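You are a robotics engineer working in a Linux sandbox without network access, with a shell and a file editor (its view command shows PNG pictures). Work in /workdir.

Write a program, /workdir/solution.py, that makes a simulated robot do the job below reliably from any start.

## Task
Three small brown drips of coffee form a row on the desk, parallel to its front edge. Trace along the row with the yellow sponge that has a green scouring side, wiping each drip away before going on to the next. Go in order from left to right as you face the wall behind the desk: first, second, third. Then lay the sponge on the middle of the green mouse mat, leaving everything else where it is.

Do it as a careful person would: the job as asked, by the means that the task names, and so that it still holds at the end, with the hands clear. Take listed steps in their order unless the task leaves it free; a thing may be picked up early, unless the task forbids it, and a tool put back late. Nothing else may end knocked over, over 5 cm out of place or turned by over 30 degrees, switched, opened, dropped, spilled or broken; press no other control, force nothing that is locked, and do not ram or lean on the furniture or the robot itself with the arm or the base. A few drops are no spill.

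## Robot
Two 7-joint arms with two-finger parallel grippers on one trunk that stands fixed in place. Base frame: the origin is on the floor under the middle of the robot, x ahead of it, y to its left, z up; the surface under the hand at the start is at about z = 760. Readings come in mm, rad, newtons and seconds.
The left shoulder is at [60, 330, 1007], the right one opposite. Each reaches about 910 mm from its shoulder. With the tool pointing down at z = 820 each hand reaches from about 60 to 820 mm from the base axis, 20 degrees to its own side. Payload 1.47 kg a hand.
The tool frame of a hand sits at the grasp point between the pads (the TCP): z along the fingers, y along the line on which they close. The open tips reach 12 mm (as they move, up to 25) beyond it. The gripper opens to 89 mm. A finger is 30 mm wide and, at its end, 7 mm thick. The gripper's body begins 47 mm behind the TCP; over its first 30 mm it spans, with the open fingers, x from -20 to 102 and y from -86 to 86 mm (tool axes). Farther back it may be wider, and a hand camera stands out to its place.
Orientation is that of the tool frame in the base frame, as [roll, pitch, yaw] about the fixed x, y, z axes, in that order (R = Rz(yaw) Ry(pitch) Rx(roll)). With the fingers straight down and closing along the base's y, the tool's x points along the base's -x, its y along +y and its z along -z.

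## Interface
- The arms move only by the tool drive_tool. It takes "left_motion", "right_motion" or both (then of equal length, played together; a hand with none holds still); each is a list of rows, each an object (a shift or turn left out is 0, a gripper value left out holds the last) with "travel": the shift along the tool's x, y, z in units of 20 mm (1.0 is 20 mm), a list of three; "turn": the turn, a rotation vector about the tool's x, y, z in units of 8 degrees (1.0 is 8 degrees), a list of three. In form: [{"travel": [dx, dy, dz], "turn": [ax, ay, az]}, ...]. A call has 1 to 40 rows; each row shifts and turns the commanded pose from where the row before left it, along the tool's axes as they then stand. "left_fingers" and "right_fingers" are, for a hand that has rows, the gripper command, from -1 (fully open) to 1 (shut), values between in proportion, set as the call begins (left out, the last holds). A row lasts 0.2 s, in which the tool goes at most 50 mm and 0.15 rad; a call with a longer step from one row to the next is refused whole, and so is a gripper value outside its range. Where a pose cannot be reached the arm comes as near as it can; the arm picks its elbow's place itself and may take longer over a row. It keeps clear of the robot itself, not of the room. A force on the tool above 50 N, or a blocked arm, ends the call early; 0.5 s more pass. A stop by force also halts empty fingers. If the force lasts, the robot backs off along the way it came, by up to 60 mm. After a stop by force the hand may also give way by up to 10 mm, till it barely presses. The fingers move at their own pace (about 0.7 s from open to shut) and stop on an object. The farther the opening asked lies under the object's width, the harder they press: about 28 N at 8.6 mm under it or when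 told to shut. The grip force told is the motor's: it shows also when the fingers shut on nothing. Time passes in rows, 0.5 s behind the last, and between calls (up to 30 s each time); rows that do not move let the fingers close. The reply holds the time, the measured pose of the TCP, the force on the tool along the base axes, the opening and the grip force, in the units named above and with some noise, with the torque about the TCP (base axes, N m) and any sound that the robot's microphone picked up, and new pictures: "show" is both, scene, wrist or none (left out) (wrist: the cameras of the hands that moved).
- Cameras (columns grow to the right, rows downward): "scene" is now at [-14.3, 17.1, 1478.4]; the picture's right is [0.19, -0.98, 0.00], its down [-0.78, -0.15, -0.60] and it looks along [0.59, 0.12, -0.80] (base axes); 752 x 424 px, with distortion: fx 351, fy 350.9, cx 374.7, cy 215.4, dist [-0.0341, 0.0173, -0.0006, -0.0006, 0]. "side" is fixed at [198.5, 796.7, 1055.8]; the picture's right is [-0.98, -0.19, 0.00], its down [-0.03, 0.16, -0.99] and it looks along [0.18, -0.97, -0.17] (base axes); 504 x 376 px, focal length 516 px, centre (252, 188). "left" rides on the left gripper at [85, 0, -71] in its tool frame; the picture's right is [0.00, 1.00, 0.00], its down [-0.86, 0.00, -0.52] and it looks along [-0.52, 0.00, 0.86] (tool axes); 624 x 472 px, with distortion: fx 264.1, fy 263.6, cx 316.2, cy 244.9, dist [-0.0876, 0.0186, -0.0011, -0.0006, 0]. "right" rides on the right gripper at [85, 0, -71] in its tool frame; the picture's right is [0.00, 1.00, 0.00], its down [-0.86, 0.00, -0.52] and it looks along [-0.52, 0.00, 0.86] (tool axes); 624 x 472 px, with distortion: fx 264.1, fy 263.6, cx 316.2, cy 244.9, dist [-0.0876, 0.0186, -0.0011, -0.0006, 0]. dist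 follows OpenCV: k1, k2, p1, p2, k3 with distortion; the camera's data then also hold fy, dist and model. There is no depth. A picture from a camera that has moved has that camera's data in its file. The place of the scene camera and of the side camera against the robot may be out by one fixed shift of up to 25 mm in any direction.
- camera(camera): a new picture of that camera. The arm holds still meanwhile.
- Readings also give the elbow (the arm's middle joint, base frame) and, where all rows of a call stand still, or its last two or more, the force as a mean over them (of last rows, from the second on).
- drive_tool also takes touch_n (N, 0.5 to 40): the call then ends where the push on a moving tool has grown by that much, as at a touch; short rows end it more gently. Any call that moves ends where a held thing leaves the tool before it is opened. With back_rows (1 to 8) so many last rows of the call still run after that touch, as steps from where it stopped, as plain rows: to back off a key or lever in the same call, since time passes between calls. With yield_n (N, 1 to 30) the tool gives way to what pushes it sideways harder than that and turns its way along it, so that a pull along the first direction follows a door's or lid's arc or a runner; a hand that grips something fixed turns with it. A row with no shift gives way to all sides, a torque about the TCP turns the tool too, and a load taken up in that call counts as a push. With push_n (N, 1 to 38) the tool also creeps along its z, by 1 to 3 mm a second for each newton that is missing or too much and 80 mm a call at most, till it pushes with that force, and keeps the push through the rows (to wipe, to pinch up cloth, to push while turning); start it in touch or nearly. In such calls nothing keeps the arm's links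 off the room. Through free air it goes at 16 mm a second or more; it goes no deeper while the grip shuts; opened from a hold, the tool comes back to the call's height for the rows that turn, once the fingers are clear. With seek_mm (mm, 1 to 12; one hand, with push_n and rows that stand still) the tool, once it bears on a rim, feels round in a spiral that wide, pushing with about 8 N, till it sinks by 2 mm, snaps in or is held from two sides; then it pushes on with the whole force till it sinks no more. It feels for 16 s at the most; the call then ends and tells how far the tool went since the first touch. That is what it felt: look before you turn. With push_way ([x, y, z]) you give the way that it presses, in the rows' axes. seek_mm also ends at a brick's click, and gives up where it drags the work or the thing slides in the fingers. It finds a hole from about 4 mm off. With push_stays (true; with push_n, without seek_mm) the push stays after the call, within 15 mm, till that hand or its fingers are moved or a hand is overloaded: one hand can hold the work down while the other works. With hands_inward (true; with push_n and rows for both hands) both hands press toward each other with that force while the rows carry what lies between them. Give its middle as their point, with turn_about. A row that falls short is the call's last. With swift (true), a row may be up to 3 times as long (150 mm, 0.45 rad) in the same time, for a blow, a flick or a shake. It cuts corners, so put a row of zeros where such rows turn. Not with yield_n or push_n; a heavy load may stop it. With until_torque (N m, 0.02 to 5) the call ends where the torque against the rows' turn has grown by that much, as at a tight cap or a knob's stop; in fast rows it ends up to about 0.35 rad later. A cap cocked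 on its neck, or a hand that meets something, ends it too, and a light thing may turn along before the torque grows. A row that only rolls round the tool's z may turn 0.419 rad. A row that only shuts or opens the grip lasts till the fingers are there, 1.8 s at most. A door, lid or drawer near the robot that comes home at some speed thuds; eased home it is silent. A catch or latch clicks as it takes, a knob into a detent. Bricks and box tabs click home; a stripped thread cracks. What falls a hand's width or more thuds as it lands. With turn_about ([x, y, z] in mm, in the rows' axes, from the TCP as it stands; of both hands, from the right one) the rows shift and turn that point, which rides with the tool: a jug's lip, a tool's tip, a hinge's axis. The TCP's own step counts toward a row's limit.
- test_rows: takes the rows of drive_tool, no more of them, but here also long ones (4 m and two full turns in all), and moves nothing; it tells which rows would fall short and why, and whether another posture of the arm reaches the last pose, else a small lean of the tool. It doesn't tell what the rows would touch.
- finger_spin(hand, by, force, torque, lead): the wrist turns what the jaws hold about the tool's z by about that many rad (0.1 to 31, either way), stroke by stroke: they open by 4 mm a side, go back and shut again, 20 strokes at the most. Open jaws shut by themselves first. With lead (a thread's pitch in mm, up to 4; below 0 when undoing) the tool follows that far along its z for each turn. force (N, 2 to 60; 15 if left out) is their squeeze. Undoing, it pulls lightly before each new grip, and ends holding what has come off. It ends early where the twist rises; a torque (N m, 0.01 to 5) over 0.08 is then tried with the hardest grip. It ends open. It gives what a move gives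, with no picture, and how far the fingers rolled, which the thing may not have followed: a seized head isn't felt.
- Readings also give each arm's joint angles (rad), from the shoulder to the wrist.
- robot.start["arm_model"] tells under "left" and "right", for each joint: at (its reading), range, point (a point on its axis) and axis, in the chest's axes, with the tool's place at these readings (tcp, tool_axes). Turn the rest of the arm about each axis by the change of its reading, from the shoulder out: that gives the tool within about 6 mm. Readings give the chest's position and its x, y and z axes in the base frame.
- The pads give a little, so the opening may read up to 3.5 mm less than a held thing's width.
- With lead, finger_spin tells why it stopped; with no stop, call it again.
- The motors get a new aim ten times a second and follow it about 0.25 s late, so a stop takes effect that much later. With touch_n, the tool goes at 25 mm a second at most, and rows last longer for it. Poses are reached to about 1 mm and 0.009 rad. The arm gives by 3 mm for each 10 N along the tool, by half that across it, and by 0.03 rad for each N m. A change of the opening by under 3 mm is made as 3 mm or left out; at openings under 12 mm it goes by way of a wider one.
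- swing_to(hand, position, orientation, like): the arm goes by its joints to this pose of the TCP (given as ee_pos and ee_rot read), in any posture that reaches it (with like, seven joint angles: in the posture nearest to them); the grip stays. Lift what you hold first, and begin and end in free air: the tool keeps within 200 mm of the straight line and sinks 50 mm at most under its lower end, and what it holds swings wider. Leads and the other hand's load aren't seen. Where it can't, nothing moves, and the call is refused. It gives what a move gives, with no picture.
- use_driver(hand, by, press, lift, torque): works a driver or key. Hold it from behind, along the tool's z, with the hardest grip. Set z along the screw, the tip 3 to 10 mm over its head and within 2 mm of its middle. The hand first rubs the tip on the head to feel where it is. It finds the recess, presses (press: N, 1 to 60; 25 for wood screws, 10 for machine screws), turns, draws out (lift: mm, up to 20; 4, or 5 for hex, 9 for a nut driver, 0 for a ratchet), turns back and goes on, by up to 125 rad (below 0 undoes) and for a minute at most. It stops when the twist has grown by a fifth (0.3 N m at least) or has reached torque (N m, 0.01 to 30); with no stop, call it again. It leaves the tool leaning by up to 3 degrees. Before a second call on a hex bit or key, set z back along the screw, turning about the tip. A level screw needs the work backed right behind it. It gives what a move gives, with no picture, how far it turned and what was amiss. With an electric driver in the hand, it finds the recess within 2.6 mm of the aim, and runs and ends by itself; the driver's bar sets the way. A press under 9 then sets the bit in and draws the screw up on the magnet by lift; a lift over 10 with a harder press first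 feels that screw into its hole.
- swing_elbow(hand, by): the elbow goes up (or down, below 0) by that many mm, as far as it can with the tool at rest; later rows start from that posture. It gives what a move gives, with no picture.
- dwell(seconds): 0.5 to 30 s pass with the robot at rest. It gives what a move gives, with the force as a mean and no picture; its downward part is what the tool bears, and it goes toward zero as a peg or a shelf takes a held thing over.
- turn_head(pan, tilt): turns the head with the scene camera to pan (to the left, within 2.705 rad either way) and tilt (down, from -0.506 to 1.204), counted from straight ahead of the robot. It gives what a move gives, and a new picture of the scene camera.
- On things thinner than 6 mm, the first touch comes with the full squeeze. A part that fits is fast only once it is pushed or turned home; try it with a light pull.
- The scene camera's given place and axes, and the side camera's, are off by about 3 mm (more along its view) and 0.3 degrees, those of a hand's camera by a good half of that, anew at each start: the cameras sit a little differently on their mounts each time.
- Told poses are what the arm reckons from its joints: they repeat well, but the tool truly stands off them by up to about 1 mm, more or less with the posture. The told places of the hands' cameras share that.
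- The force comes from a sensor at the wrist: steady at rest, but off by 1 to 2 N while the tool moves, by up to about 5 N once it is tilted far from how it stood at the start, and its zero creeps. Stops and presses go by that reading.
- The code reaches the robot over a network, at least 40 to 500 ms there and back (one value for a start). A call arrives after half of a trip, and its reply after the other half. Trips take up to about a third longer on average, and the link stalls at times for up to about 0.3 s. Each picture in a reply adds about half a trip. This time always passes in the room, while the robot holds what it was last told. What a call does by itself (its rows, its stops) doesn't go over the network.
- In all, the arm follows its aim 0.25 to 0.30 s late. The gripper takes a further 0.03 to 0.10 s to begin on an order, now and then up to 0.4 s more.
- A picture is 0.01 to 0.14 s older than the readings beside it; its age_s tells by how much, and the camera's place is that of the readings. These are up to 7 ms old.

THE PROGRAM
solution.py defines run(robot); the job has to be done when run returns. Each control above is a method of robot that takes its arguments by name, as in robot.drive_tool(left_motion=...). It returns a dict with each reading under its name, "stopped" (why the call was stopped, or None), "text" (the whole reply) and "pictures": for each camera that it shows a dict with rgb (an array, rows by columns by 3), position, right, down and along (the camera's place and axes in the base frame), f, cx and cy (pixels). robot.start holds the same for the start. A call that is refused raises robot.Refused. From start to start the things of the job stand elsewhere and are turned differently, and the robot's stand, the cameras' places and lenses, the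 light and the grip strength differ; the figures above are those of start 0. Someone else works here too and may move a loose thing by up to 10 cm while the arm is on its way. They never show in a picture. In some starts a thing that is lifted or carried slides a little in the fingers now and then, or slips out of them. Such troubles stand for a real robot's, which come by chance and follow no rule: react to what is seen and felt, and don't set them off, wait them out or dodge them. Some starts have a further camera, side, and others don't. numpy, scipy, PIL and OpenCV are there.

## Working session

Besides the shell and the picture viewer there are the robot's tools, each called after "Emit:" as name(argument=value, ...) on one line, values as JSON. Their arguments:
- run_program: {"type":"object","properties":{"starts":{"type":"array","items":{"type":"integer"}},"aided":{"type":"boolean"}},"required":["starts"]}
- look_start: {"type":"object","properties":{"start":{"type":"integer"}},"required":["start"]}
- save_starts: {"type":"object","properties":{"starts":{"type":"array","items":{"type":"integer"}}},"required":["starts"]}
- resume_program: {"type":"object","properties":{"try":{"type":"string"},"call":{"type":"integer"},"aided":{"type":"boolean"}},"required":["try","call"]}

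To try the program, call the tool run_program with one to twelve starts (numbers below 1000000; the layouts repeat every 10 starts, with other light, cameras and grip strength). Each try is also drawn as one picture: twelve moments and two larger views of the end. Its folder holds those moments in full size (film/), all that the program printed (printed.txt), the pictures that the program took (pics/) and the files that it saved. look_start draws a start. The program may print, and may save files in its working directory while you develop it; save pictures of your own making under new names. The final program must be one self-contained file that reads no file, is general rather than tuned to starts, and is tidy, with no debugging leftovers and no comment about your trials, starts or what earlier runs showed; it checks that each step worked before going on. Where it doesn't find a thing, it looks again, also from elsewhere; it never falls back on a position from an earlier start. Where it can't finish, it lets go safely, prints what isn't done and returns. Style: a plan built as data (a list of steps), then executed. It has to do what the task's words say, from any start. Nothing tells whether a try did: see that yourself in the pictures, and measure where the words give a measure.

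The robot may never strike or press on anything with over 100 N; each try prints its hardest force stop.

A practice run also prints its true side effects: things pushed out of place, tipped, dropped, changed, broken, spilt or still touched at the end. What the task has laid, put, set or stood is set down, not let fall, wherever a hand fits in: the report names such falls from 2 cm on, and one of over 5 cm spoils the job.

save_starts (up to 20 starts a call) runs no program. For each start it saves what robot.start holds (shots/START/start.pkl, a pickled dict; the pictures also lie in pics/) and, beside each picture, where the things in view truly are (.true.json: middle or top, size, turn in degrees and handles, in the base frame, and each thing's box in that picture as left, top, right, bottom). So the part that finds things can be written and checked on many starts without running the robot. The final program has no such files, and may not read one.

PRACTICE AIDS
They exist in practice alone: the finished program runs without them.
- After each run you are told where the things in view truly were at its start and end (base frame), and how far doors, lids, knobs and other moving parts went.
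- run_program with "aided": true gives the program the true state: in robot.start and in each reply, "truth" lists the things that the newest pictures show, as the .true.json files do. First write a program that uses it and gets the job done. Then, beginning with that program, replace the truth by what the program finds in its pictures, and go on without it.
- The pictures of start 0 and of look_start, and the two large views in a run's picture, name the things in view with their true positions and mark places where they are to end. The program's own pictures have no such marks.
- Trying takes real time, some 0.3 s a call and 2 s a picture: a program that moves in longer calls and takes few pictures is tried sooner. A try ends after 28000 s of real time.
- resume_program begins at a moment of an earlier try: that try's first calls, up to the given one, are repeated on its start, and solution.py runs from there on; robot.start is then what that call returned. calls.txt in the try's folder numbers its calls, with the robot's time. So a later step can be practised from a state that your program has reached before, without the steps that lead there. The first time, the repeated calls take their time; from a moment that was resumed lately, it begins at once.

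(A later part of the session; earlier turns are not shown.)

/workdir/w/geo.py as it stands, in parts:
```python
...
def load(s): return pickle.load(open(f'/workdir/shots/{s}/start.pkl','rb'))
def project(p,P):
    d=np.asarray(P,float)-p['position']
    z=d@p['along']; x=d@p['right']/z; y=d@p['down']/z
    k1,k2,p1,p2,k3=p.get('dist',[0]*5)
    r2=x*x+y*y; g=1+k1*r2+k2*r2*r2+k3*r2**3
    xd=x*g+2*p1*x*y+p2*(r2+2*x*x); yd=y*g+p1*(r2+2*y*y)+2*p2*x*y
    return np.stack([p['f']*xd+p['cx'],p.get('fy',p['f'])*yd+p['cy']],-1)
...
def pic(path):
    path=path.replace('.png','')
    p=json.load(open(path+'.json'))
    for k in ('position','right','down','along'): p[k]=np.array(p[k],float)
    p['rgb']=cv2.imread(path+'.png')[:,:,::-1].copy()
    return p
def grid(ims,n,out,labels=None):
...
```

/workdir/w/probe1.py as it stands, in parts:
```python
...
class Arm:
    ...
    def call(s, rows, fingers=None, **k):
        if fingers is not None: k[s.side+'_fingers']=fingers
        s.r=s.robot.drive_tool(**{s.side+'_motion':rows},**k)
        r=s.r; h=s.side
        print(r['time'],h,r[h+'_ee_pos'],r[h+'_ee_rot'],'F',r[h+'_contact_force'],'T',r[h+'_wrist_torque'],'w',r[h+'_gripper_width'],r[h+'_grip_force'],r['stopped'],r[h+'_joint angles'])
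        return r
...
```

```bash
cd /workdir/runs/006_start3; cut -c1-170 printed.txt; ls pics | grep png | tr '\n' ' '; cd ../../w; python3 -c "
from geo import *
d='../runs/006_start3/pics/'
n=sorted(os.path.basename(f)[:-4] for f in glob.glob(d+'*_right.png'))[1:]
print(len(n))
sm=lambda i: cv2.resize(i,None,fx=0.6,fy=0.6,interpolation=cv2.INTER_AREA)
grid([sm(pic(d+k)['rgb']) for k in n[:20]],5,'o.png',n[:20])
grid([sm(pic(d+k)['rgb']) for k in n[20:]],5,'o2.png',n[20:])
"
```

```text
11.3 right [283.1, -279.9, 795.4] [3.136, -0.002, 1.325] F [-0.3, 0.1, 0.0] T [-0.01, -0.04, 0.01] w 88.8 0.0 None [0.607, -0.565, -0.548, 3.068, -0.501, 0.623, -0.778]
13.1 right [283.7, -279.6, 796.2] [3.135, -0.002, 1.325] F [-0.5, 0.0, 3.9] T [-0.02, 0.03, 0.01] w 52.4 5.4 None [0.609, -0.569, -0.548, 3.067, -0.499, 0.627, -0.778]
15.3 right [283.5, -279.6, 797.3] [3.131, -0.004, 1.325] F [-0.7, -0.2, 4.2] T [0.02, 0.0, 0.0] w 46.8 6.9 None [0.604, -0.578, -0.545, 3.07, -0.501, 0.63, -0.777]
16.9 right [283.8, -279.6, 797.8] [3.136, -0.002, 1.325] F [-0.6, 0.1, 5.6] T [-0.04, 0.02, 0.0] w 40.8 9.2 None [0.611, -0.572, -0.548, 3.063, -0.494, 0.637, -0.78]
18.2 right [281.1, -279.8, 812.8] [3.138, 0.0, 1.325] F [-0.3, 0.3, -0.1] T [-0.04, -0.04, 0.0] w 40.0 7.4 None [0.604, -0.665, -0.522, 3.056, -0.476, 0.737, -0.784]
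22.2 right [415.7, -200.9, 814.4] [3.138, 0.005, 3.138] F [-0.1, 0.0, -0.1] T [-0.01, -0.03, 0.0] w 39.6 6.2 None [1.415, -0.051, -1.075, 2.573, -0.079, 0.59, -2.733]
26.7 right [414.8, 298.5, 814.0] [3.142, -0.002, -3.142] F [-0.2, 0.2, 0.3] T [-0.03, -0.02, -0.01] w 40.0 7.1 None [1.143, 1.353, -0.52, 0.358, 0.51, 1.478, -2.175]
28.2 right [377.6, 319.3, 814.9] [3.138, -0.002, -3.141] F [-0.2, -0.1, 0.2] T [0.02, -0.03, 0.01] w 40.0 7.4 None [1.194, 1.312, -0.38, 0.419, 0.374, 1.436, -2.101]
30.9 right [360.6, 328.8, 804.6] [3.136, -0.002, -3.141] F [-0.4, 0.3, 1.2] T [-0.02, -0.04, 0.01] w 40.0 7.6 stopped in row 10 (right hand): the force on the tool change
33.0 right [361.1, 329.0, 800.4] [3.136, -0.002, -3.141] F [-0.6, -0.1, 4.4] T [0.0, 0.0, 0.0] w 40.4 8.5 None [1.168, 1.332, -0.131, 0.403, 0.133, 1.407, -2.026]
35.8 right [361.4, 228.1, 797.8] [3.129, 0.0, -3.14] F [-0.2, 3.2, 4.8] T [0.09, -0.03, 0.01] w 40.4 8.9 None [1.18, 0.742, -0.138, 1.482, 0.124, 0.916, -2.14]
37.2 right [361.0, 225.4, 823.8] [-3.137, 0.003, 3.141] F [-0.1, 0.1, 0.0] T [-0.02, 0.0, 0.01] w 40.0 7.0 None [1.182, 0.705, -0.141, 1.461, 0.103, 0.986, -2.124]
38.9 right [419.4, 230.1, 839.4] [-3.137, 0.002, 3.141] F [-0.4, 0.1, 0.3] T [-0.01, -0.05, 0.0] w 39.6 7.6 None [1.084, 0.82, -0.129, 1.215, 0.101, 1.117, -2.19]
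40.8 right [329.1, 230.2, 816.1] [3.138, -0.005, -3.142] F [-0.2, 0.4, 0.3] T [-0.06, -0.03, -0.01] w 39.6 6.8 None [1.225, 0.677, -0.134, 1.531, 0.112, 0.941, -2.087]
42.7 right [329.4, 230.7, 804.7] [3.14, -0.007, 3.141] F [-0.4, 0.3, 0.9] T [-0.04, -0.04, 0.0] w 40.0 7.1 stopped in row 6 (right hand): the force on the tool changed by
44.8 right [329.4, 230.7, 803.3] [3.14, -0.007, 3.141] F [-0.3, -0.1, 2.2] T [-0.02, -0.02, 0.0] w 40.0 8.4 None [1.218, 0.7, -0.126, 1.532, 0.11, 0.916, -2.086]
46.0 right [329.6, 220.9, 802.5] [3.138, -0.007, 3.141] F [-0.3, 1.7, 2.5] T [0.02, -0.03, 0.0] w 40.0 7.9 None [1.213, 0.67, -0.124, 1.585, 0.108, 0.892, -2.094]
47.2 right [329.4, 211.1, 802.2] [3.136, -0.005, -3.142] F [-0.1, 1.7, 2.5] T [0.02, -0.02, 0.0] w 40.0 7.8 None [1.208, 0.642, -0.124, 1.635, 0.106, 0.871, -2.101]
48.5 right [329.5, 200.5, 802.1] [3.138, -0.007, -3.142] F [-0.3, 1.5, 2.4] T [0.03, 0.01, 0.0] w 40.0 7.5 None [1.203, 0.613, -0.124, 1.684, 0.105, 0.852, -2.11]
51.4 right [329.3, 80.7, 801.5] [3.141, -0.003, 3.142] F [-0.4, 2.0, 2.8] T [0.02, -0.05, 0.0] w 40.4 8.2 None [1.117, 0.323, -0.131, 2.15, 0.07, 0.675, -2.203]
54.1 right [329.2, 187.9, 801.5] [-3.136, -0.003, -3.141] F [0.1, -1.4, 2.5] T [-0.08, -0.02, 0.0] w 40.4 8.4 None [1.154, 0.581, -0.072, 1.733, 0.054, 0.836, -2.086]
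56.5 right [329.1, 97.6, 795.4] [3.129, 0.0, -3.138] F [-0.2, 4.6, 7.0] T [0.13, 0.01, 0.0] w 40.8 9.4 None [1.072, 0.365, -0.066, 2.108, 0.047, 0.66, -2.173]
59.0 right [331.4, 187.4, 792.7] [-3.133, -0.002, 3.138] F [-0.2, -5.6, 9.5] T [-0.25, -0.03, 0.0] w 41.2 10.3 None [1.114, 0.599, -0.03, 1.731, 0.019, 0.82, -2.063]
61.4 right [329.6, 99.0, 792.2] [3.124, 0.003, -3.138] F [0.0, 6.2, 9.4] T [0.17, -0.01, 0.0] w 41.2 10.6 None [1.023, 0.374, -0.016, 2.108, 0.019, 0.644, -2.152]
63.9 right [331.3, 186.7, 791.7] [-3.133, -0.002, 3.138] F [-0.1, -6.2, 10.3] T [-0.27, -0.03, 0.0] w 41.2 10.3 None [1.077, 0.599, 0.014, 1.735, -0.014, 0.817, -2.04]
65.8 right [329.8, 188.1, 811.7] [3.135, -0.003, -3.138] F [0.0, 0.3, -0.2] T [-0.05, 0.01, 0.0] w 40.0 7.7 None [1.066, 0.559, 0.026, 1.74, -0.01, 0.841, -2.049]
68.6 right [414.5, -59.8, 815.2] [-3.141, 0.0, -3.138] F [-0.4, 0.2, 0.1] T [-0.01, -0.03, 0.0] w 40.0 6.7 None [0.695, 0.168, -0.044, 2.323, 0.012, 0.653, -2.503]
70.4 right [559.6, -60.1, 820.5] [-3.14, 0.004, 3.138] F [-0.2, 0.3, 0.0] T [-0.03, -0.01, 0.01] w 40.0 8.2 None [0.595, 0.499, -0.112, 1.81, 0.068, 0.834, -2.686]
71.8 right [640.7, -60.7, 820.7] [3.135, -0.004, 3.138] F [-0.2, 0.2, 0.3] T [-0.03, -0.02, 0.02] w 40.0 7.2 None [0.522, 0.737, -0.124, 1.417, 0.106, 0.995, -2.765]
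73.3 right [703.0, -57.4, 820.3] [-3.14, 0.0, -3.136] F [0.1, 0.0, 0.3] T [0.0, 0.02, -0.01] w 40.0 7.2 None [0.454, 1.007, -0.105, 0.939, 0.093, 1.201, -2.784]
75.6 right [702.9, -57.5, 805.9] [-3.138, 0.0, -3.136] F [-0.3, 0.0, 1.5] T [-0.03, 0.0, -0.01] w 40.0 7.8 stopped in row 7 (right hand): the force on the tool changed by
77.2 right [702.8, -57.6, 805.9] [-3.138, 0.0, -3.136] F [0.2, 0.2, 0.3] T [-0.02, 0.06, 0.0] w 62.4 0.3 None [0.454, 1.021, -0.101, 0.956, 0.091, 1.169, -2.782]
79.0 right [702.8, -57.6, 806.0] [-3.138, 0.0, -3.136] F [0.0, 0.2, 0.3] T [-0.03, 0.01, 0.0] w 88.8 0.0 None [0.454, 1.021, -0.101, 0.956, 0.091, 1.169, -2.782]
80.9 right [702.4, -58.4, 899.4] [-3.14, 0.004, 3.138] F [-0.2, 0.1, -0.2] T [-0.01, -0.02, 0.0] w 88.8 0.1 None [0.438, 0.962, -0.087, 0.792, 0.07, 1.388, -2.763]
82.7 right [659.9, -58.4, 1019.9] [-3.14, -0.004, 3.14] F [0.1, 0.2, -0.2] T [-0.02, 0.03, 0.02] w 88.8 0.2 None [0.454, 0.78, -0.066, 0.757, 0.047, 1.607, -2.731]
005_right.png 007_right.png 009_right.png 010_right.png 011_right.png 013_side.png 014_right.png 015_right.png 017_right.png 018_right.png 019_right.png 021_right.png 022_right.png 023_right.png 026_right.png 027_right.png 029_right.png 030_right.png 031_right.png 032_right.png 034_right.png 035_right.png 037_right.png 038_right.png 039_right.png 041_side.png 042_right.png 043_right.png 044_right.png 046_right.png 047_right.png 048_right.png 050_right.png 051_right.png 052_right.png 054_right.png 054_scene.png 33
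```

View /workdir/w/o.png

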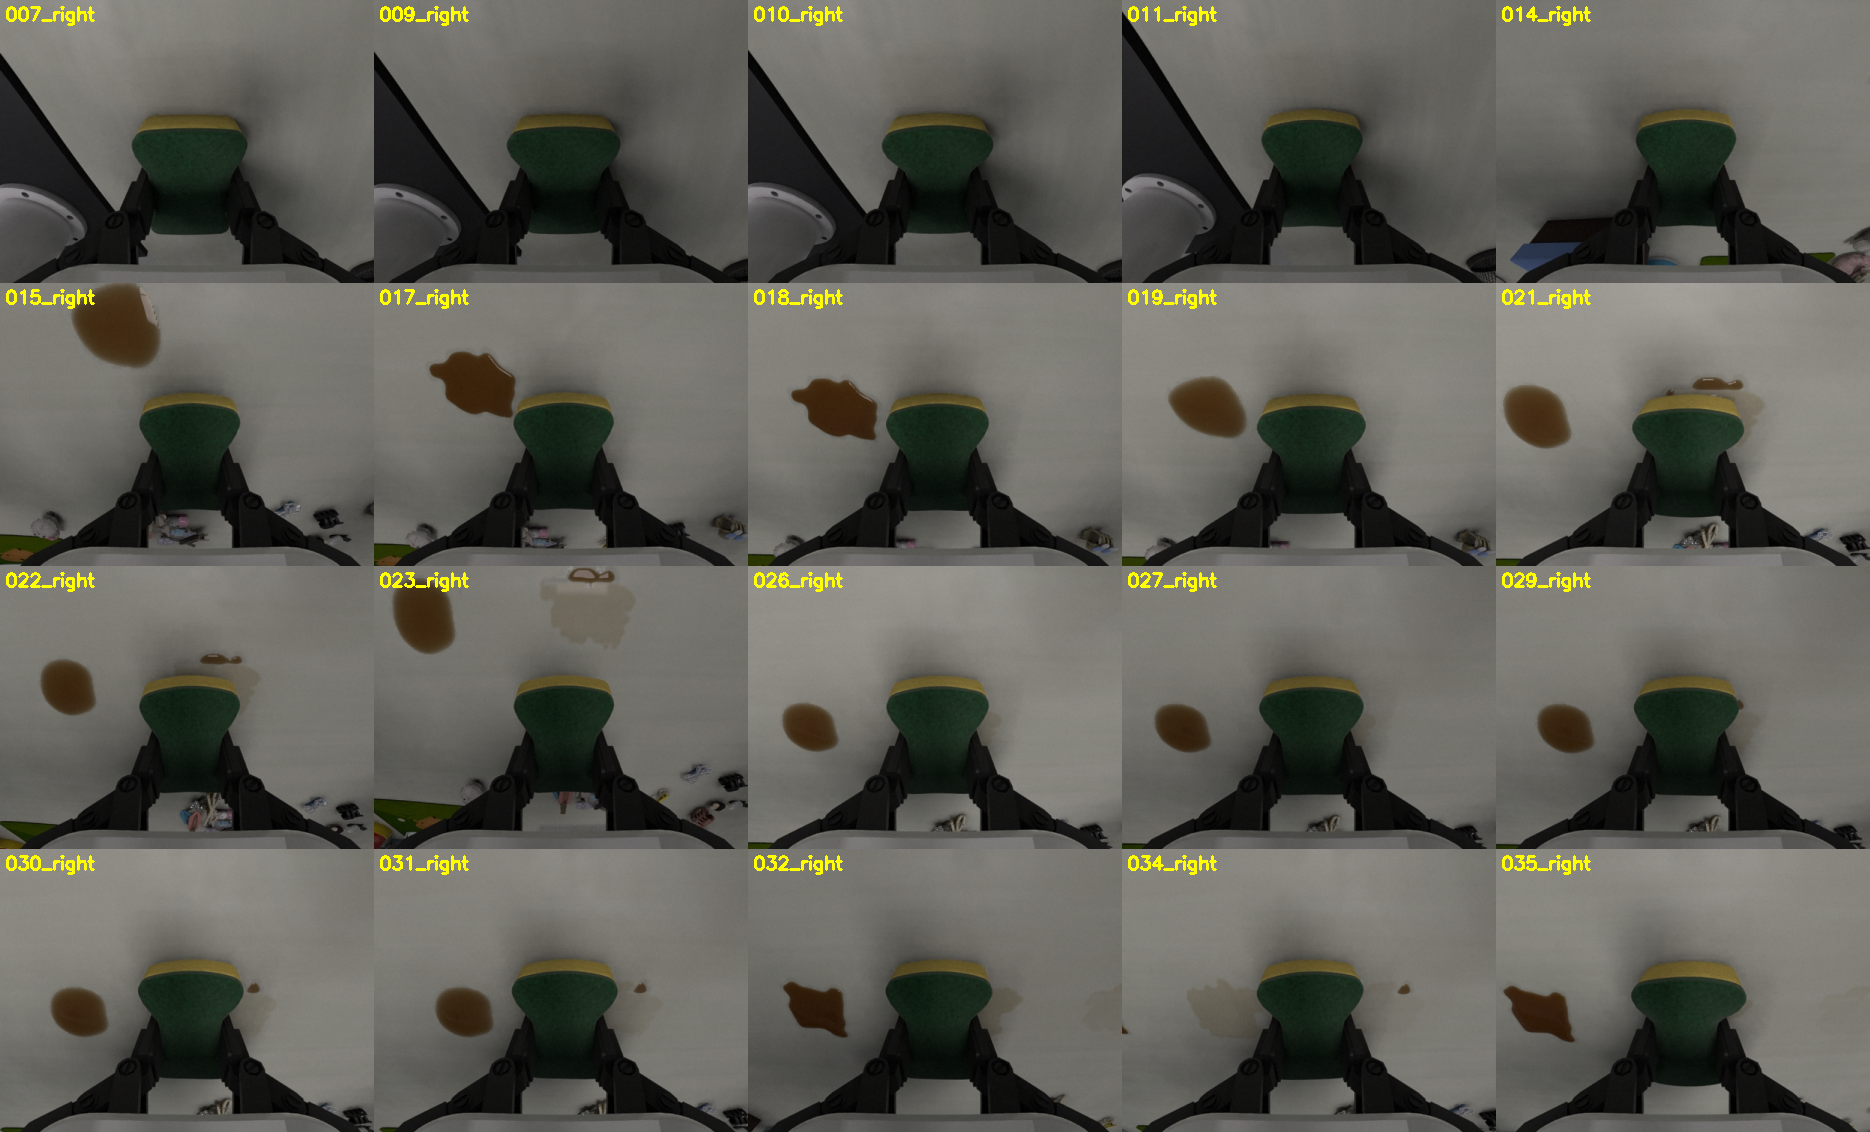

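View /workdir/w/o2.png

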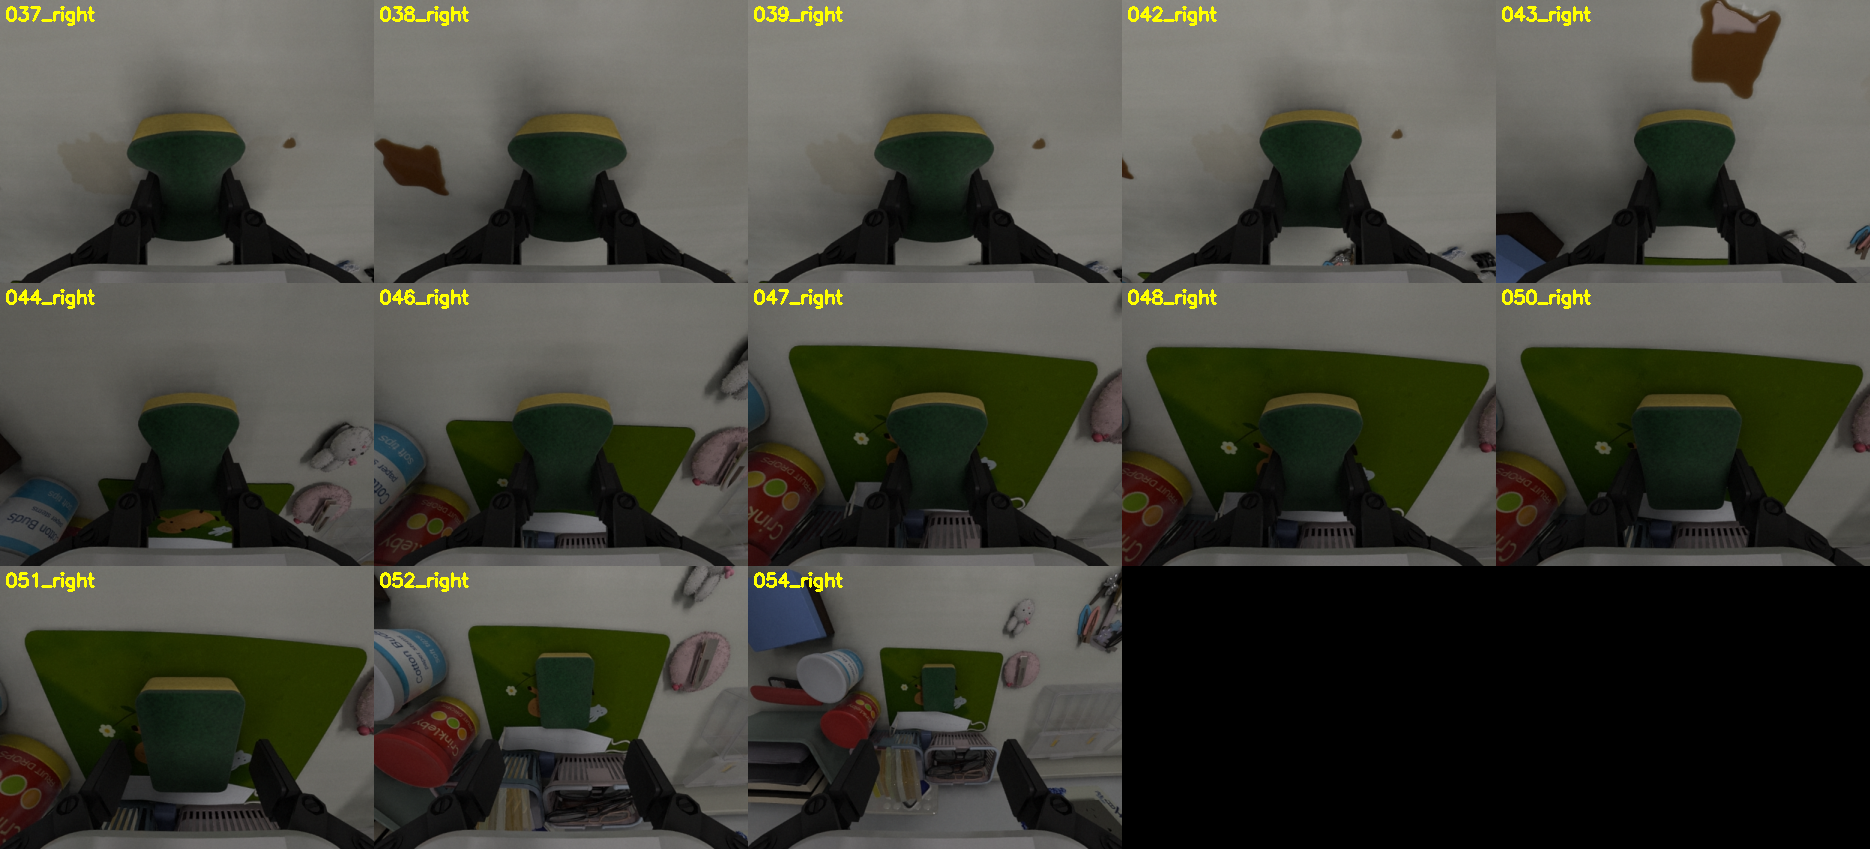

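Emit:
save_starts(starts=[20,21,22,23,24,25,26,27,28,29,30,31,32,33,34,35,36,37,38,39])

```text
shots/20: start.pkl, pics/000_scene.true.json, pics/000_right.true.json, pics/000_left.true.json, pics/000_side.true.json
shots/21: start.pkl, pics/000_scene.true.json, pics/000_right.true.json, pics/000_left.true.json, pics/000_side.true.json
shots/22: start.pkl, pics/000_scene.true.json, pics/000_right.true.json, pics/000_left.true.json, pics/000_side.true.json
shots/23: start.pkl, pics/000_scene.true.json, pics/000_right.true.json, pics/000_left.true.json, pics/000_side.true.json
shots/24: start.pkl, pics/000_scene.true.json, pics/000_right.true.json, pics/000_left.true.json, pics/000_side.true.json
shots/25: start.pkl, pics/000_scene.true.json, pics/000_right.true.json, pics/000_left.true.json, pics/000_side.true.json
shots/26: start.pkl, pics/000_scene.true.json, pics/000_right.true.json, pics/000_left.true.json, pics/000_side.true.json
shots/27: start.pkl, pics/000_scene.true.json, pics/000_right.true.json, pics/000_left.true.json, pics/000_side.true.json
shots/28: start.pkl, pics/000_scene.true.json, pics/000_right.true.json, pics/000_left.true.json, pics/000_side.true.json
shots/29: start.pkl, pics/000_scene.true.json, pics/000_right.true.json, pics/000_left.true.json, pics/000_side.true.json
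shots/30: start.pkl, pics/000_scene.true.json, pics/000_right.true.json, pics/000_left.true.json, pics/000_side.true.json
shots/31: start.pkl, pics/000_scene.true.json, pics/000_right.true.json, pics/000_left.true.json, pics/000_side.true.json
shots/32: start.pkl, pics/000_scene.true.json, pics/000_right.true.json, pics/000_left.true.json, pics/000_side.true.json
shots/33: start.pkl, pics/000_scene.true.json, pics/000_right.true.json, pics/000_left.true.json, pics/000_side.true.json
shots/34: start.pkl, pics/000_scene.true.json, pics/000_right.true.json, pics/000_left.true.json, pics/000_side.true.json
shots/35: start.pkl, pics/000_scene.true.json, pics/000_right.true.json, pics/000_left.true.json, pics/000_side.true.json
shots/36: start.pkl, pics/000_scene.true.json, pics/000_right.true.json, pics/000_left.true.json, pics/000_side.true.json
shots/37: start.pkl, pics/000_scene.true.json, pics/000_right.true.json, pics/000_left.true.json, pics/000_side.true.json
shots/38: start.pkl, pics/000_scene.true.json, pics/000_right.true.json, pics/000_left.true.json, pics/000_side.true.json
shots/39: start.pkl, pics/000_scene.true.json, pics/000_right.true.json, pics/000_left.true.json, pics/000_side.true.json
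```

```bash
cd /workdir/w; cat > col.py <<'E'
from geo import *
def truth(s):
    t={}
    for c in ['scene','right','left','side']:
        try: j=json.load(open(f'/workdir/shots/{s}/pics/000_{c}.true.json'))
        except Exception: continue
        for th in j['things']:
            if th['name']=='green mouse mat' and 'top' not in th: continue
            t[th['name']]=th
    return t
def hsv(rgb):
    f=cv2.GaussianBlur(rgb.astype(np.float32),(0,0),0.8)
    mx=f.max(2); sat=1-f.min(2)/(mx+1e-3)
    m=(sat<0.3)&(mx>np.percentile(mx,50))
    w=np.median(f[m],0)
    return cv2.cvtColor(f/w,cv2.COLOR_RGB2HSV),w
if __name__=='__main__':
  for s in range(40):
    d=load(s); t=truth(s); m=np.array(t['green mouse mat']['top']); sp=np.array(t['sponge']['centre'])
    for cam in ['scene','right']:
        p=d['pictures'][cam]; h,w=hsv(p['rgb']); out=[]
        for name,P in [('drip',m+[-365,167,-2]),('sp',sp+[0,0,16]),('mat',m+[-45,20,0]),('matd',m+[20,-100,0]),('desk',m+[-290,167,-2])]:
            u,v=np.round(project(p,P)).astype(int)
            if 1<=u<h.shape[1]-1 and 1<=v<h.shape[0]-1:
                a=np.median(h[v-1:v+2,u-1:u+2].reshape(-1,3),0); out.append(f'{name} {a[0]:3.0f} {a[1]:.2f} {a[2]:.2f}')
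            else: out.append(f'{name}              ')
        print(f'{s:2d}',cam,w.round().astype(int),' | '.join(out))
E
python3 col.py
```

```text
 0 scene [119 118 109] drip  28 0.70 0.53 | sp 135 0.44 0.35 | mat  75 0.98 0.44 | matd  87 0.98 0.30 | desk  77 0.02 1.01
 0 right [109 104  93] drip  29 0.82 0.53 | sp 131 0.47 0.36 | mat  73 0.95 0.46 | matd  86 0.89 0.33 | desk  49 0.01 1.08
 1 scene [135 132 125] drip  29 0.71 0.54 | sp 136 0.45 0.39 | mat  74 0.84 0.46 | matd  85 0.96 0.34 | desk  51 0.02 1.09
 1 right [147 149 139] drip               | sp               | mat  74 1.00 0.48 | matd  85 0.98 0.35 | desk              
 2 scene [113 117 114] drip  27 0.68 0.52 | sp 137 0.45 0.39 | mat  76 0.99 0.43 | matd  88 0.95 0.32 | desk  62 0.02 1.03
 2 right [123 121 114] drip  30 0.78 0.54 | sp 138 0.47 0.38 | mat  75 1.00 0.47 | matd  86 0.95 0.34 | desk  51 0.00 1.10
 3 scene [110 112 109] drip  28 0.70 0.52 | sp 138 0.46 0.37 | mat  76 0.95 0.45 | matd  87 0.94 0.34 | desk  63 0.01 1.05
 3 right [107 106 101] drip  28 0.83 0.50 | sp 137 0.49 0.36 | mat  76 0.99 0.45 | matd  86 0.96 0.33 | desk  31 0.01 1.07
 4 scene [107 103  95] drip  28 0.72 0.57 | sp 135 0.42 0.43 | mat  75 0.87 0.49 | matd  87 0.97 0.34 | desk  57 0.02 1.14
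 4 right [124 119 111] drip  31 0.80 0.56 | sp 137 0.45 0.39 | mat  75 1.00 0.46 | matd  87 0.97 0.30 | desk  15 0.01 1.13
 5 scene [123 122 116] drip  28 0.69 0.57 | sp 136 0.44 0.40 | mat  75 0.92 0.47 | matd  86 0.96 0.31 | desk  59 0.02 1.16
 5 right [124 123 115] drip  30 0.80 0.52 | sp 138 0.47 0.36 | mat  75 1.00 0.47 | matd  87 0.95 0.29 | desk  98 0.00 1.10
 6 scene [115 110 103] drip  29 0.70 0.55 | sp 133 0.44 0.39 | mat  74 0.88 0.46 | matd  86 0.95 0.33 | desk  47 0.03 1.10
 6 right [117 114 105] drip  29 0.83 0.55 | sp 139 0.49 0.39 | mat  74 0.99 0.44 | matd  85 0.94 0.32 | desk  94 0.01 1.13
 7 scene [136 137 132] drip  28 0.70 0.52 | sp 137 0.43 0.37 | mat  76 0.89 0.45 | matd 247 0.04 0.77 | desk  56 0.02 1.07
 7 right [115 118 112] drip  29 0.80 0.51 | sp 137 0.47 0.35 | mat  75 1.00 0.47 | matd  87 0.96 0.33 | desk  71 0.00 1.09
 8 scene [128 122 111] drip  29 0.71 0.53 | sp 134 0.45 0.40 | mat  75 0.73 0.44 | matd 259 0.03 0.90 | desk  27 0.02 1.07
 8 right [119 118 106] drip  30 0.78 0.50 | sp 135 0.50 0.38 | mat  75 0.97 0.49 | matd  86 0.93 0.34 | desk 201 0.01 1.11
 9 scene [120 119 114] drip  28 0.72 0.50 | sp 136 0.47 0.38 | mat  76 0.84 0.42 | matd  89 0.91 0.28 | desk  63 0.03 1.01
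 9 right [105 102  93] drip  30 0.82 0.56 | sp 136 0.49 0.41 | mat  74 0.99 0.46 | matd  89 0.92 0.30 | desk 272 0.01 1.14
10 scene [102 100  96] drip  28 0.74 0.52 | sp 136 0.46 0.36 | mat  76 0.92 0.44 | matd  87 0.97 0.31 | desk  41 0.02 1.08
10 right [108 105  98] drip               | sp 137 0.49 0.38 | mat 316 0.03 0.18 | matd  86 0.98 0.33 | desk 334 0.00 1.15
11 scene [133 133 126] drip  28 0.69 0.55 | sp 136 0.46 0.37 | mat  76 0.89 0.45 | matd  85 0.95 0.32 | desk  54 0.02 1.11
11 right [124 119 107] drip  29 0.81 0.52 | sp 134 0.51 0.34 | mat  76 0.98 0.48 | matd  86 0.98 0.32 | desk  99 0.01 1.12
12 scene [110 107 103] drip  29 0.73 0.55 | sp 132 0.41 0.38 | mat  76 0.71 0.46 | matd  87 0.98 0.31 | desk  67 0.03 1.10
12 right [92 91 84] drip               | sp 138 0.50 0.37 | mat  88 0.40 0.16 | matd  88 0.93 0.32 | desk 101 0.01 1.19
13 scene [115 115 108] drip  28 0.72 0.50 | sp 136 0.45 0.36 | mat  77 0.84 0.40 | matd 157 0.03 0.16 | desk  84 0.01 0.96
13 right [126 125 116] drip  27 0.77 0.53 | sp               | mat  77 0.99 0.45 | matd  85 0.92 0.32 | desk 341 0.01 1.05
14 scene [102  96  89] drip  28 0.74 0.52 | sp 135 0.47 0.35 | mat  75 0.95 0.42 | matd  34 0.08 0.15 | desk  59 0.02 1.05
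14 right [101  96  90] drip  30 0.88 0.51 | sp 136 0.51 0.37 | mat  73 0.97 0.47 | matd  90 0.97 0.29 | desk 213 0.01 1.11
15 scene [113 108  98] drip  28 0.75 0.52 | sp 136 0.45 0.38 | mat  75 0.96 0.44 | matd  86 0.98 0.30 | desk  35 0.02 1.08
15 right [113 110  97] drip  29 0.80 0.55 | sp 131 0.46 0.36 | mat  75 0.97 0.48 | matd  86 0.98 0.32 | desk 215 0.01 1.11
16 scene [138 138 128] drip  29 0.70 0.51 | sp 136 0.44 0.37 | mat  75 0.98 0.42 | matd  85 0.96 0.32 | desk  53 0.02 1.02
16 right [118 115 106] drip  29 0.80 0.53 | sp 135 0.47 0.37 | mat  75 0.99 0.45 | matd  86 0.98 0.32 | desk 114 0.01 1.07
17 scene [97 94 86] drip  28 0.72 0.53 | sp 134 0.45 0.40 | mat  77 0.17 0.73 | matd  87 0.98 0.31 | desk  47 0.02 1.03
17 right [100  98  92] drip  30 0.85 0.52 | sp 134 0.51 0.37 | mat  75 0.99 0.47 | matd  89 0.94 0.32 | desk  73 0.02 1.05
18 scene [133 125 118] drip  29 0.71 0.55 | sp 135 0.44 0.40 | mat  74 0.92 0.45 | matd  85 0.95 0.32 | desk  56 0.03 1.11
18 right [118 110  98] drip  29 0.81 0.56 | sp 135 0.46 0.40 | mat  75 0.98 0.48 | matd  85 0.95 0.32 | desk 109 0.01 1.18
19 scene [95 93 90] drip  27 0.73 0.52 | sp 133 0.48 0.38 | mat  73 0.92 0.47 | matd  91 0.89 0.33 | desk  56 0.01 1.07
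19 right [95 93 88] drip  30 0.82 0.57 | sp               | mat  75 0.99 0.44 | matd  89 0.98 0.28 | desk 276 0.00 1.12
20 scene [138 138 131] drip  29 0.69 0.54 | sp 136 0.44 0.37 | mat  76 0.80 0.45 | matd  85 0.98 0.32 | desk  52 0.01 1.07
20 right [127 126 118] drip               | sp 137 0.47 0.39 | mat  75 0.95 0.46 | matd  86 0.96 0.33 | desk 299 0.01 1.10
21 scene [134 124 114] drip  29 0.71 0.49 | sp 134 0.47 0.34 | mat  75 0.99 0.40 | matd  82 0.30 0.24 | desk  67 0.02 0.97
21 right [106 104  96] drip  28 0.81 0.53 | sp 134 0.47 0.36 | mat  76 0.99 0.45 | matd  88 0.98 0.32 | desk 271 0.01 1.12
22 scene [111 112 110] drip  29 0.71 0.55 | sp 135 0.42 0.41 | mat  77 0.28 0.70 | matd  86 0.96 0.33 | desk  59 0.02 1.13
22 right [86 88 78] drip               | sp 135 0.55 0.36 | mat  77 0.99 0.44 | matd  90 0.99 0.29 | desk              
23 scene [120 116 110] drip  29 0.75 0.49 | sp 132 0.46 0.32 | mat  78 0.33 0.57 | matd  87 0.98 0.29 | desk  73 0.02 1.05
23 right [80 80 77] drip  29 0.85 0.55 | sp 135 0.52 0.35 | mat  77 0.98 0.45 | matd  94 0.93 0.29 | desk  73 0.01 1.14
24 scene [ 91  96 104] drip  29 0.69 0.54 | sp 140 0.45 0.39 | mat  79 0.35 0.56 | matd  93 0.94 0.29 | desk  63 0.04 1.11
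24 right [77 78 75] drip  29 0.86 0.53 | sp 137 0.54 0.36 | mat  78 0.99 0.44 | matd  94 0.96 0.25 | desk  56 0.01 1.13
25 scene [118 119 111] drip  28 0.70 0.55 | sp 135 0.45 0.37 | mat  76 0.99 0.45 | matd  88 0.97 0.29 | desk  79 0.01 1.07
25 right [105 106  99] drip  30 0.81 0.53 | sp 137 0.53 0.37 | mat  76 0.97 0.47 | matd  90 0.90 0.30 | desk  86 0.01 1.09
26 scene [124 120 113] drip  28 0.70 0.53 | sp 135 0.46 0.34 | mat  76 0.52 0.48 | matd  87 0.94 0.31 | desk  57 0.01 1.06
26 right [115 114 107] drip               | sp               | mat  74 1.00 0.48 | matd  86 0.97 0.33 | desk              
27 scene [133 130 119] drip  29 0.70 0.52 | sp 137 0.44 0.37 | mat  75 0.71 0.45 | matd 219 0.03 0.15 | desk  36 0.01 1.07
27 right [103 107 101] drip  31 0.82 0.53 | sp 139 0.50 0.36 | mat  76 0.99 0.48 | matd  87 0.97 0.33 | desk  74 0.01 1.13
28 scene [107 108 108] drip  29 0.71 0.37 | sp 135 0.50 0.39 | mat  76 0.77 0.45 | matd  93 0.39 0.27 | desk  50 0.05 0.78
28 right [91 86 79] drip               | sp 134 0.51 0.39 | mat  76 1.00 0.46 | matd  94 0.88 0.26 | desk  90 0.03 0.85
29 scene [122 119 113] drip  29 0.72 0.51 | sp 136 0.48 0.37 | mat  78 0.42 0.51 | matd 256 0.07 0.35 | desk  68 0.02 1.03
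29 right [125 122 112] drip  30 0.80 0.55 | sp               | mat  75 0.99 0.46 | matd  87 0.98 0.25 | desk 121 0.00 1.10
30 scene [112 109 102] drip  28 0.73 0.51 | sp 135 0.46 0.35 | mat  75 0.98 0.42 | matd  85 0.39 0.14 | desk  48 0.02 1.03
30 right [106 108 101] drip  30 0.83 0.48 | sp 139 0.49 0.37 | mat  76 0.99 0.48 | matd  88 0.99 0.31 | desk  58 0.00 1.03
31 scene [106 104  99] drip  28 0.74 0.50 | sp 136 0.49 0.33 | mat  75 1.00 0.42 | matd  79 0.05 0.10 | desk  57 0.02 1.00
31 right [132 130 121] drip  29 0.76 0.54 | sp 140 0.48 0.39 | mat  74 0.96 0.49 | matd  84 0.94 0.34 | desk 267 0.01 1.11
32 scene [109 104  98] drip  30 0.70 0.55 | sp 135 0.42 0.41 | mat  75 0.61 0.48 | matd  86 0.97 0.31 | desk 124 0.01 1.12
32 right [106 105  96] drip  30 0.82 0.56 | sp 135 0.49 0.38 | mat  75 0.99 0.47 | matd  87 0.95 0.32 | desk  57 0.01 1.12
33 scene [139 136 131] drip  28 0.68 0.51 | sp 136 0.46 0.35 | mat  75 0.96 0.40 | matd  86 0.96 0.32 | desk  59 0.02 0.99
33 right [116 116 109] drip  29 0.80 0.51 | sp 138 0.48 0.39 | mat  76 0.99 0.42 | matd  85 0.97 0.32 | desk  25 0.01 1.00
34 scene [112 110 103] drip  29 0.74 0.52 | sp 134 0.46 0.37 | mat  77 0.80 0.42 | matd  87 0.92 0.31 | desk  64 0.01 1.08
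34 right [87 97 94] drip               | sp               | mat  76 0.99 0.48 | matd  90 0.97 0.32 | desk              
35 scene [129 123 117] drip  29 0.70 0.52 | sp 136 0.46 0.35 | mat  75 0.95 0.41 | matd  86 0.97 0.29 | desk  51 0.02 1.03
35 right [112 109 103] drip  30 0.80 0.54 | sp 135 0.49 0.38 | mat  75 1.00 0.47 | matd  87 0.97 0.31 | desk  53 0.01 1.13
36 scene [107 103  97] drip  29 0.75 0.54 | sp 134 0.46 0.41 | mat  77 0.91 0.44 | matd  87 0.98 0.33 | desk  49 0.02 1.10
36 right [96 93 88] drip  27 0.88 0.51 | sp 137 0.49 0.36 | mat  77 0.98 0.46 | matd  88 0.96 0.32 | desk 204 0.00 1.09
37 scene [ 99 104 103] drip  28 0.70 0.55 | sp 139 0.48 0.39 | mat  76 0.94 0.46 | matd 233 0.04 0.93 | desk  36 0.01 1.07
37 right [106 104  96] drip  30 0.82 0.54 | sp 137 0.48 0.36 | mat  75 0.99 0.47 | matd  88 0.96 0.31 | desk  44 0.01 1.07
38 scene [106 105  98] drip  27 0.72 0.37 | sp 134 0.46 0.38 | mat  76 0.64 0.44 | matd  87 0.94 0.29 | desk  50 0.01 0.76
38 right [119 117 108] drip  27 0.73 0.41 | sp 138 0.46 0.40 | mat  75 0.99 0.52 | matd  86 0.88 0.36 | desk  45 0.01 0.84
39 scene [122 120 112] drip  29 0.73 0.51 | sp 135 0.47 0.39 | mat  76 0.69 0.41 | matd 232 0.05 0.34 | desk  59 0.03 1.03
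39 right [123 121 107] drip  30 0.80 0.55 | sp               | mat  74 0.99 0.46 | matd  87 0.95 0.26 | desk 170 0.00 1.12
```

```bash
cd /workdir; cat > w/src.py <<'E'
"""Wipe a row of three coffee drips with the sponge, left to right, then lay the sponge on the mouse mat.

Lengths are in mm, angles in rad and forces in N. Places are in the robot's base frame.
"""
from collections import namedtuple
from itertools import combinations

import cv2
import numpy as np
from scipy.spatial.transform import Rotation

# The desk and the things on it.
DESK_Z = 760.0
MAT_Z = DESK_Z + 2.0
SPONGE_LENGTH, SPONGE_WIDTH, SPONGE_HEIGHT = 90.0, 60.0, 32.0
SPONGE_TOP_Z = DESK_Z + SPONGE_HEIGHT
COLOURS = {  # hue from, hue to (degrees), least saturation
    "coffee": (8, 37, 0.42),
    "foam": (38, 60, 0.42),
    "mat": (62, 108, 0.55),
    "scourer": (112, 170, 0.25),
}

# The arms.
SHOULDER = np.array([60.0, 330.0, 1007.0])
WRIST_RANGE = (140.0, 640.0)  # comfortable distances from the shoulder to the wrist
WRIST_UP, WRIST_IN = 247.0, 76.0  # the wrist's place behind the TCP and toward the shoulder
LEANS = np.radians(np.arange(0.0, 25.0, 0.25))
PARKING = np.array([300.0, 560.0, 1060.0])
FULL_OPENING = 89.0
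FREE_STEP, CARRY_STEP, WIPE_STEP, FEEL_STEP = 40.0, 25.0, 12.0, 4.0  # travel in a row
TURN_STEP = 0.11

# Heights of the TCP.
LOOK_Z = DESK_Z + 270.0
HOVER_Z = SPONGE_TOP_Z + 140.0
CLEAR_Z = SPONGE_TOP_Z + 45.0
CARRY_Z = SPONGE_TOP_Z + 27.0
GRASP_Z = SPONGE_TOP_Z
LOWEST_Z = DESK_Z + 26.0  # any lower, the finger tips would scrape the desk

GRIP_OPENING = 44.0
LEAST_GRIP_N = 2.5
WIPE_FORCES = (5.0, 6.0, 7.0, 8.0)
LAY_FORCE = 3.0
LAY_TOLERANCE = 15.0
ATTEMPTS = 6


class Trouble(Exception):
    """A step did not go as planned; it may be tried again."""


def heading(angle):
    return np.array([np.cos(angle), np.sin(angle)])


def bearing(vector):
    return np.arctan2(vector[1], vector[0])


def left_of(vector):
    return np.array([-vector[1], vector[0]])


def distance(a, b):
    return float(np.linalg.norm(np.subtract(a, b)))


def at(place, z):
    return np.array([place[0], place[1], z])


# ---------------------------------------------------------------- seeing

class Patch:
    """An outline on a level plane, with the smallest rectangle around it."""

    def __init__(self, outline, whole=True, on_desk=True):
        self.outline = outline.astype(np.float32)
        self.whole, self.on_desk = whole, on_desk
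        self.area = cv2.contourArea(self.outline)
        corners = cv2.boxPoints(cv2.minAreaRect(self.outline)).astype(float)
        short, long = sorted((corners[1] - corners[0], corners[2] - corners[1]), key=np.linalg.norm)
        self.centre = corners.mean(axis=0)
        self.length, self.width = np.linalg.norm(long), np.linalg.norm(short)
        self.yaw = bearing(long)

    def span(self, direction):
        """The least and the greatest coordinate of the outline along a direction."""
        reach = self.outline @ direction
        return float(reach.min()), float(reach.max())

    def centroid(self):
        moments = cv2.moments(self.outline)
        return np.array([moments["m10"], moments["m01"]]) / moments["m00"]


class View:
    """A white-balanced picture with the geometry of its camera."""

    def __init__(self, picture):
        self.origin = np.asarray(picture["position"], float)
        self.axes = np.array([picture[key] for key in ("right", "down", "along")], float)
        self.dist = np.asarray(picture.get("dist", np.zeros(5)), float)
        self.lens = np.array([[picture["f"], 0.0, picture["cx"]],
                              [0.0, picture.get("fy", picture["f"]), picture["cy"]],
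                              [0.0, 0.0, 1.0]])
        rgb = cv2.GaussianBlur(np.asarray(picture["rgb"], np.float32), (0, 0), 0.8)
        brightness = rgb.max(axis=2)
        pale = (rgb.min(axis=2) >= 0.7 * brightness) & (brightness >= np.median(brightness))
        white = np.median(rgb[pale] if pale.any() else rgb.reshape(-1, 3), axis=0) + 1e-3
        hsv = cv2.cvtColor((rgb / white).astype(np.float32), cv2.COLOR_RGB2HSV)
        self.hue, self.saturation, self.value = cv2.split(hsv)
        self.bare = (self.saturation < 0.3) & (self.value > 0.4)

    def mask(self, colour):
        low, high, saturation = COLOURS[colour]
        hit = ((self.hue >= low) & (self.hue <= high) & (self.saturation >= saturation)
               & (self.saturation * self.value > 0.05))
        return cv2.morphologyEx(hit.astype(np.uint8), cv2.MORPH_OPEN, np.ones((3, 3), np.uint8))

    def to_plane(self, pixels, z):
        """Where the rays through these pixels meet the level plane at height z."""
        flat = cv2.undistortPoints(np.asarray(pixels, float).reshape(-1, 1, 2), self.lens, self.dist)[:, 0]
        rays = np.column_stack([flat, np.ones(len(flat))]) @ self.axes
        reach = (z - self.origin[2]) / np.minimum(rays[:, 2], -1e-3)
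        return self.origin[:2] + rays[:, :2] * reach[:, None]

    def shows_bare_desk(self, places):
        """For each place, whether it is in plain sight and has the desk's own colour."""
        local = (np.column_stack([places, np.full(len(places), DESK_Z)]) - self.origin) @ self.axes.T
        pixels = cv2.projectPoints(local, np.zeros(3), np.zeros(3), self.lens, self.dist)[0][:, 0]
        pixels = np.round(pixels).astype(int)
        inside = (local[:, 2] > 0) & np.all((pixels >= 0) & (pixels < self.bare.shape[::-1]), axis=1)
        shown = np.zeros(len(places), bool)
        shown[inside] = self.bare[pixels[inside, 1], pixels[inside, 0]]
        return shown

    def patches(self, colour, z, least_area):
        """The patches of a colour, taken to lie at height z, the largest first."""
        mask = cv2.morphologyEx(self.mask(colour), cv2.MORPH_CLOSE, np.ones((5, 5), np.uint8))
        rows, columns = mask.shape
        found = []
        for contour in cv2.findContours(mask, cv2.RETR_EXTERNAL, cv2.CHAIN_APPROX_NONE)[0]:
            outline = self.to_plane(contour, z)
            if cv2.contourArea(outline.astype(np.float32)) < least_area:
                continue
            x, y, w, h = cv2.boundingRect(contour)
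            whole = x > 0 and y > 0 and x + w < columns and y + h < rows
            inner = cv2.drawContours(np.zeros_like(mask), [contour], 0, 1, cv2.FILLED)
            rim = cv2.dilate(inner, np.ones((11, 11), np.uint8)) > cv2.dilate(inner, np.ones((5, 5), np.uint8))
            found.append(Patch(outline, whole, on_desk=rim.any() and self.bare[rim].mean() > 0.6))
        return sorted(found, key=lambda patch: -patch.area)


class Row:
    """Three drips, from left to right for someone who faces the wall."""

    def __init__(self, patches):
        self.drips = sorted(patches, key=lambda patch: -patch.centre[1])
        first, second, third = (drip.centre for drip in self.drips)
        self.centre = (first + second + third) / 3
        self.along = heading(bearing(third - first))
        self.inward = left_of(self.along)
        self.yaw = bearing(self.inward)
        self.crookedness = abs((second - first) @ self.inward)
        self.gaps = distance(first, second), distance(second, third)

    def place(self, along, inward):
        return along * self.along + inward * self.inward

    def stroke(self, index):
        """Where the sponge's middle starts and ends to wipe a drip, short of the next one."""
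        near, far = self.drips[index].span(self.along)
        line = np.mean(self.drips[index].span(self.inward))
        end = min([far + 12.0] + [drip.span(self.along)[0] - SPONGE_WIDTH / 2 - 15.0
                                  for drip in self.drips[index + 1:]])
        return self.place(near - SPONGE_WIDTH / 2 - 10.0, line), self.place(end, line)

    def detour(self, origin, index):
        """Waypoints from origin toward a drip that pass beside the later drips, not over them."""
        if index + 1 == len(self.drips):
            return []
        begin = self.drips[index + 1].span(self.along)[0] - SPONGE_WIDTH / 2
        end = self.drips[-1].span(self.along)[1] + SPONGE_LENGTH / 2
        along, line = origin @ self.along, self.centre @ self.inward
        if along <= begin:
            return []
        in_front = along < end and origin @ self.inward < line - SPONGE_WIDTH / 2
        lane = line + (-1 if in_front else 1) * (SPONGE_LENGTH / 2 + max(drip.length for drip in self.drips) / 2)
        return [self.place(min(along, end), lane), self.place(begin, lane)]


class Mat:
    """The mouse mat, placed by its front edge, which stays in sight when things lie on it."""

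    def __init__(self, patches):
        shape = Patch(np.vstack([patch.outline for patch in patches]), all(patch.whole for patch in patches))
        self.whole, self.centre = shape.whole, shape.centre
        self.yaw = (shape.yaw + np.pi / 4) % (np.pi / 2) - np.pi / 4
        self.inward = heading(self.yaw)
        (front, back), (right, left) = shape.span(self.inward), shape.span(left_of(self.inward))
        self.front = front * self.inward + (left + right) / 2 * left_of(self.inward)
        self.width, self.depth = left - right, back - front
        self.inset = (patches[0].centroid() - self.front) @ self.inward  # to the middle of the uncovered part


def find_sponge(view):
    """The sponge's top face, whichever side is up."""
    def misfit(patch):
        return max(abs(patch.length - SPONGE_LENGTH), abs(patch.width - SPONGE_WIDTH))

    for colour in ("scourer", "foam"):
        fits = [patch for patch in view.patches(colour, SPONGE_TOP_Z, 3000.0)
                if patch.whole and misfit(patch) < 16.0 and patch.area > 0.78 * patch.length * patch.width]
        if fits:
            return min(fits, key=misfit)
    return None


def find_row(view):
    drips = [patch for patch in view.patches("coffee", DESK_Z, 600.0)
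             if patch.whole and patch.on_desk and patch.width > 25.0 and patch.length < 100.0]
    rows = [row for row in map(Row, combinations(drips, 3))
            if row.crookedness < 25.0 and abs(row.yaw) < 0.6 and max(row.gaps) < min(2 * min(row.gaps), 300.0)]
    return min(rows, key=lambda row: row.crookedness, default=None)


def find_mat(view):
    patches = view.patches("mat", MAT_Z, 1500.0)
    if not patches:
        return None
    mat = Mat([patch for patch in patches if distance(patch.centre, patches[0].centre) < 220.0])
    return mat if mat.whole and 150.0 < mat.width < 400.0 and 60.0 < mat.depth < 320.0 else None


def inspect_drip(views, drip):
    """The coffee that the views show at a drip's place, and the share of that place that they show clean."""
    specks = []
    for view in views:
        sponge = cv2.dilate(view.mask("foam") | view.mask("scourer"), np.ones((13, 13), np.uint8))
        rows, columns = np.nonzero(view.mask("coffee") > sponge)
        if len(rows):
            places = view.to_plane(np.column_stack([columns, rows]), DESK_Z)
            specks.extend(places[np.linalg.norm(places - drip.centre, axis=1) < drip.length / 2 + 25.0])
    samples = np.vstack([drip.centre + share * (drip.outline - drip.centre) for share in (0.2, 0.4, 0.6, 0.8, 1.0)])
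    clean = np.any([view.shows_bare_desk(samples) for view in views], axis=0)
    return np.array(specks), clean.mean()


# ---------------------------------------------------------------- moving

class Link:
    """The robot with its newest readings."""

    def __init__(self, robot):
        self.robot, self.readings = robot, robot.start

    def call(self, control, **arguments):
        try:
            self.readings = getattr(self.robot, control)(**arguments)
        except self.robot.Refused as refusal:
            raise Trouble(f"{control} was refused: {refusal}") from refusal
        return self.readings


class Hand:
    """One arm, moved by the place of its TCP and its yaw. At yaw 0 its camera is on the robot's side."""

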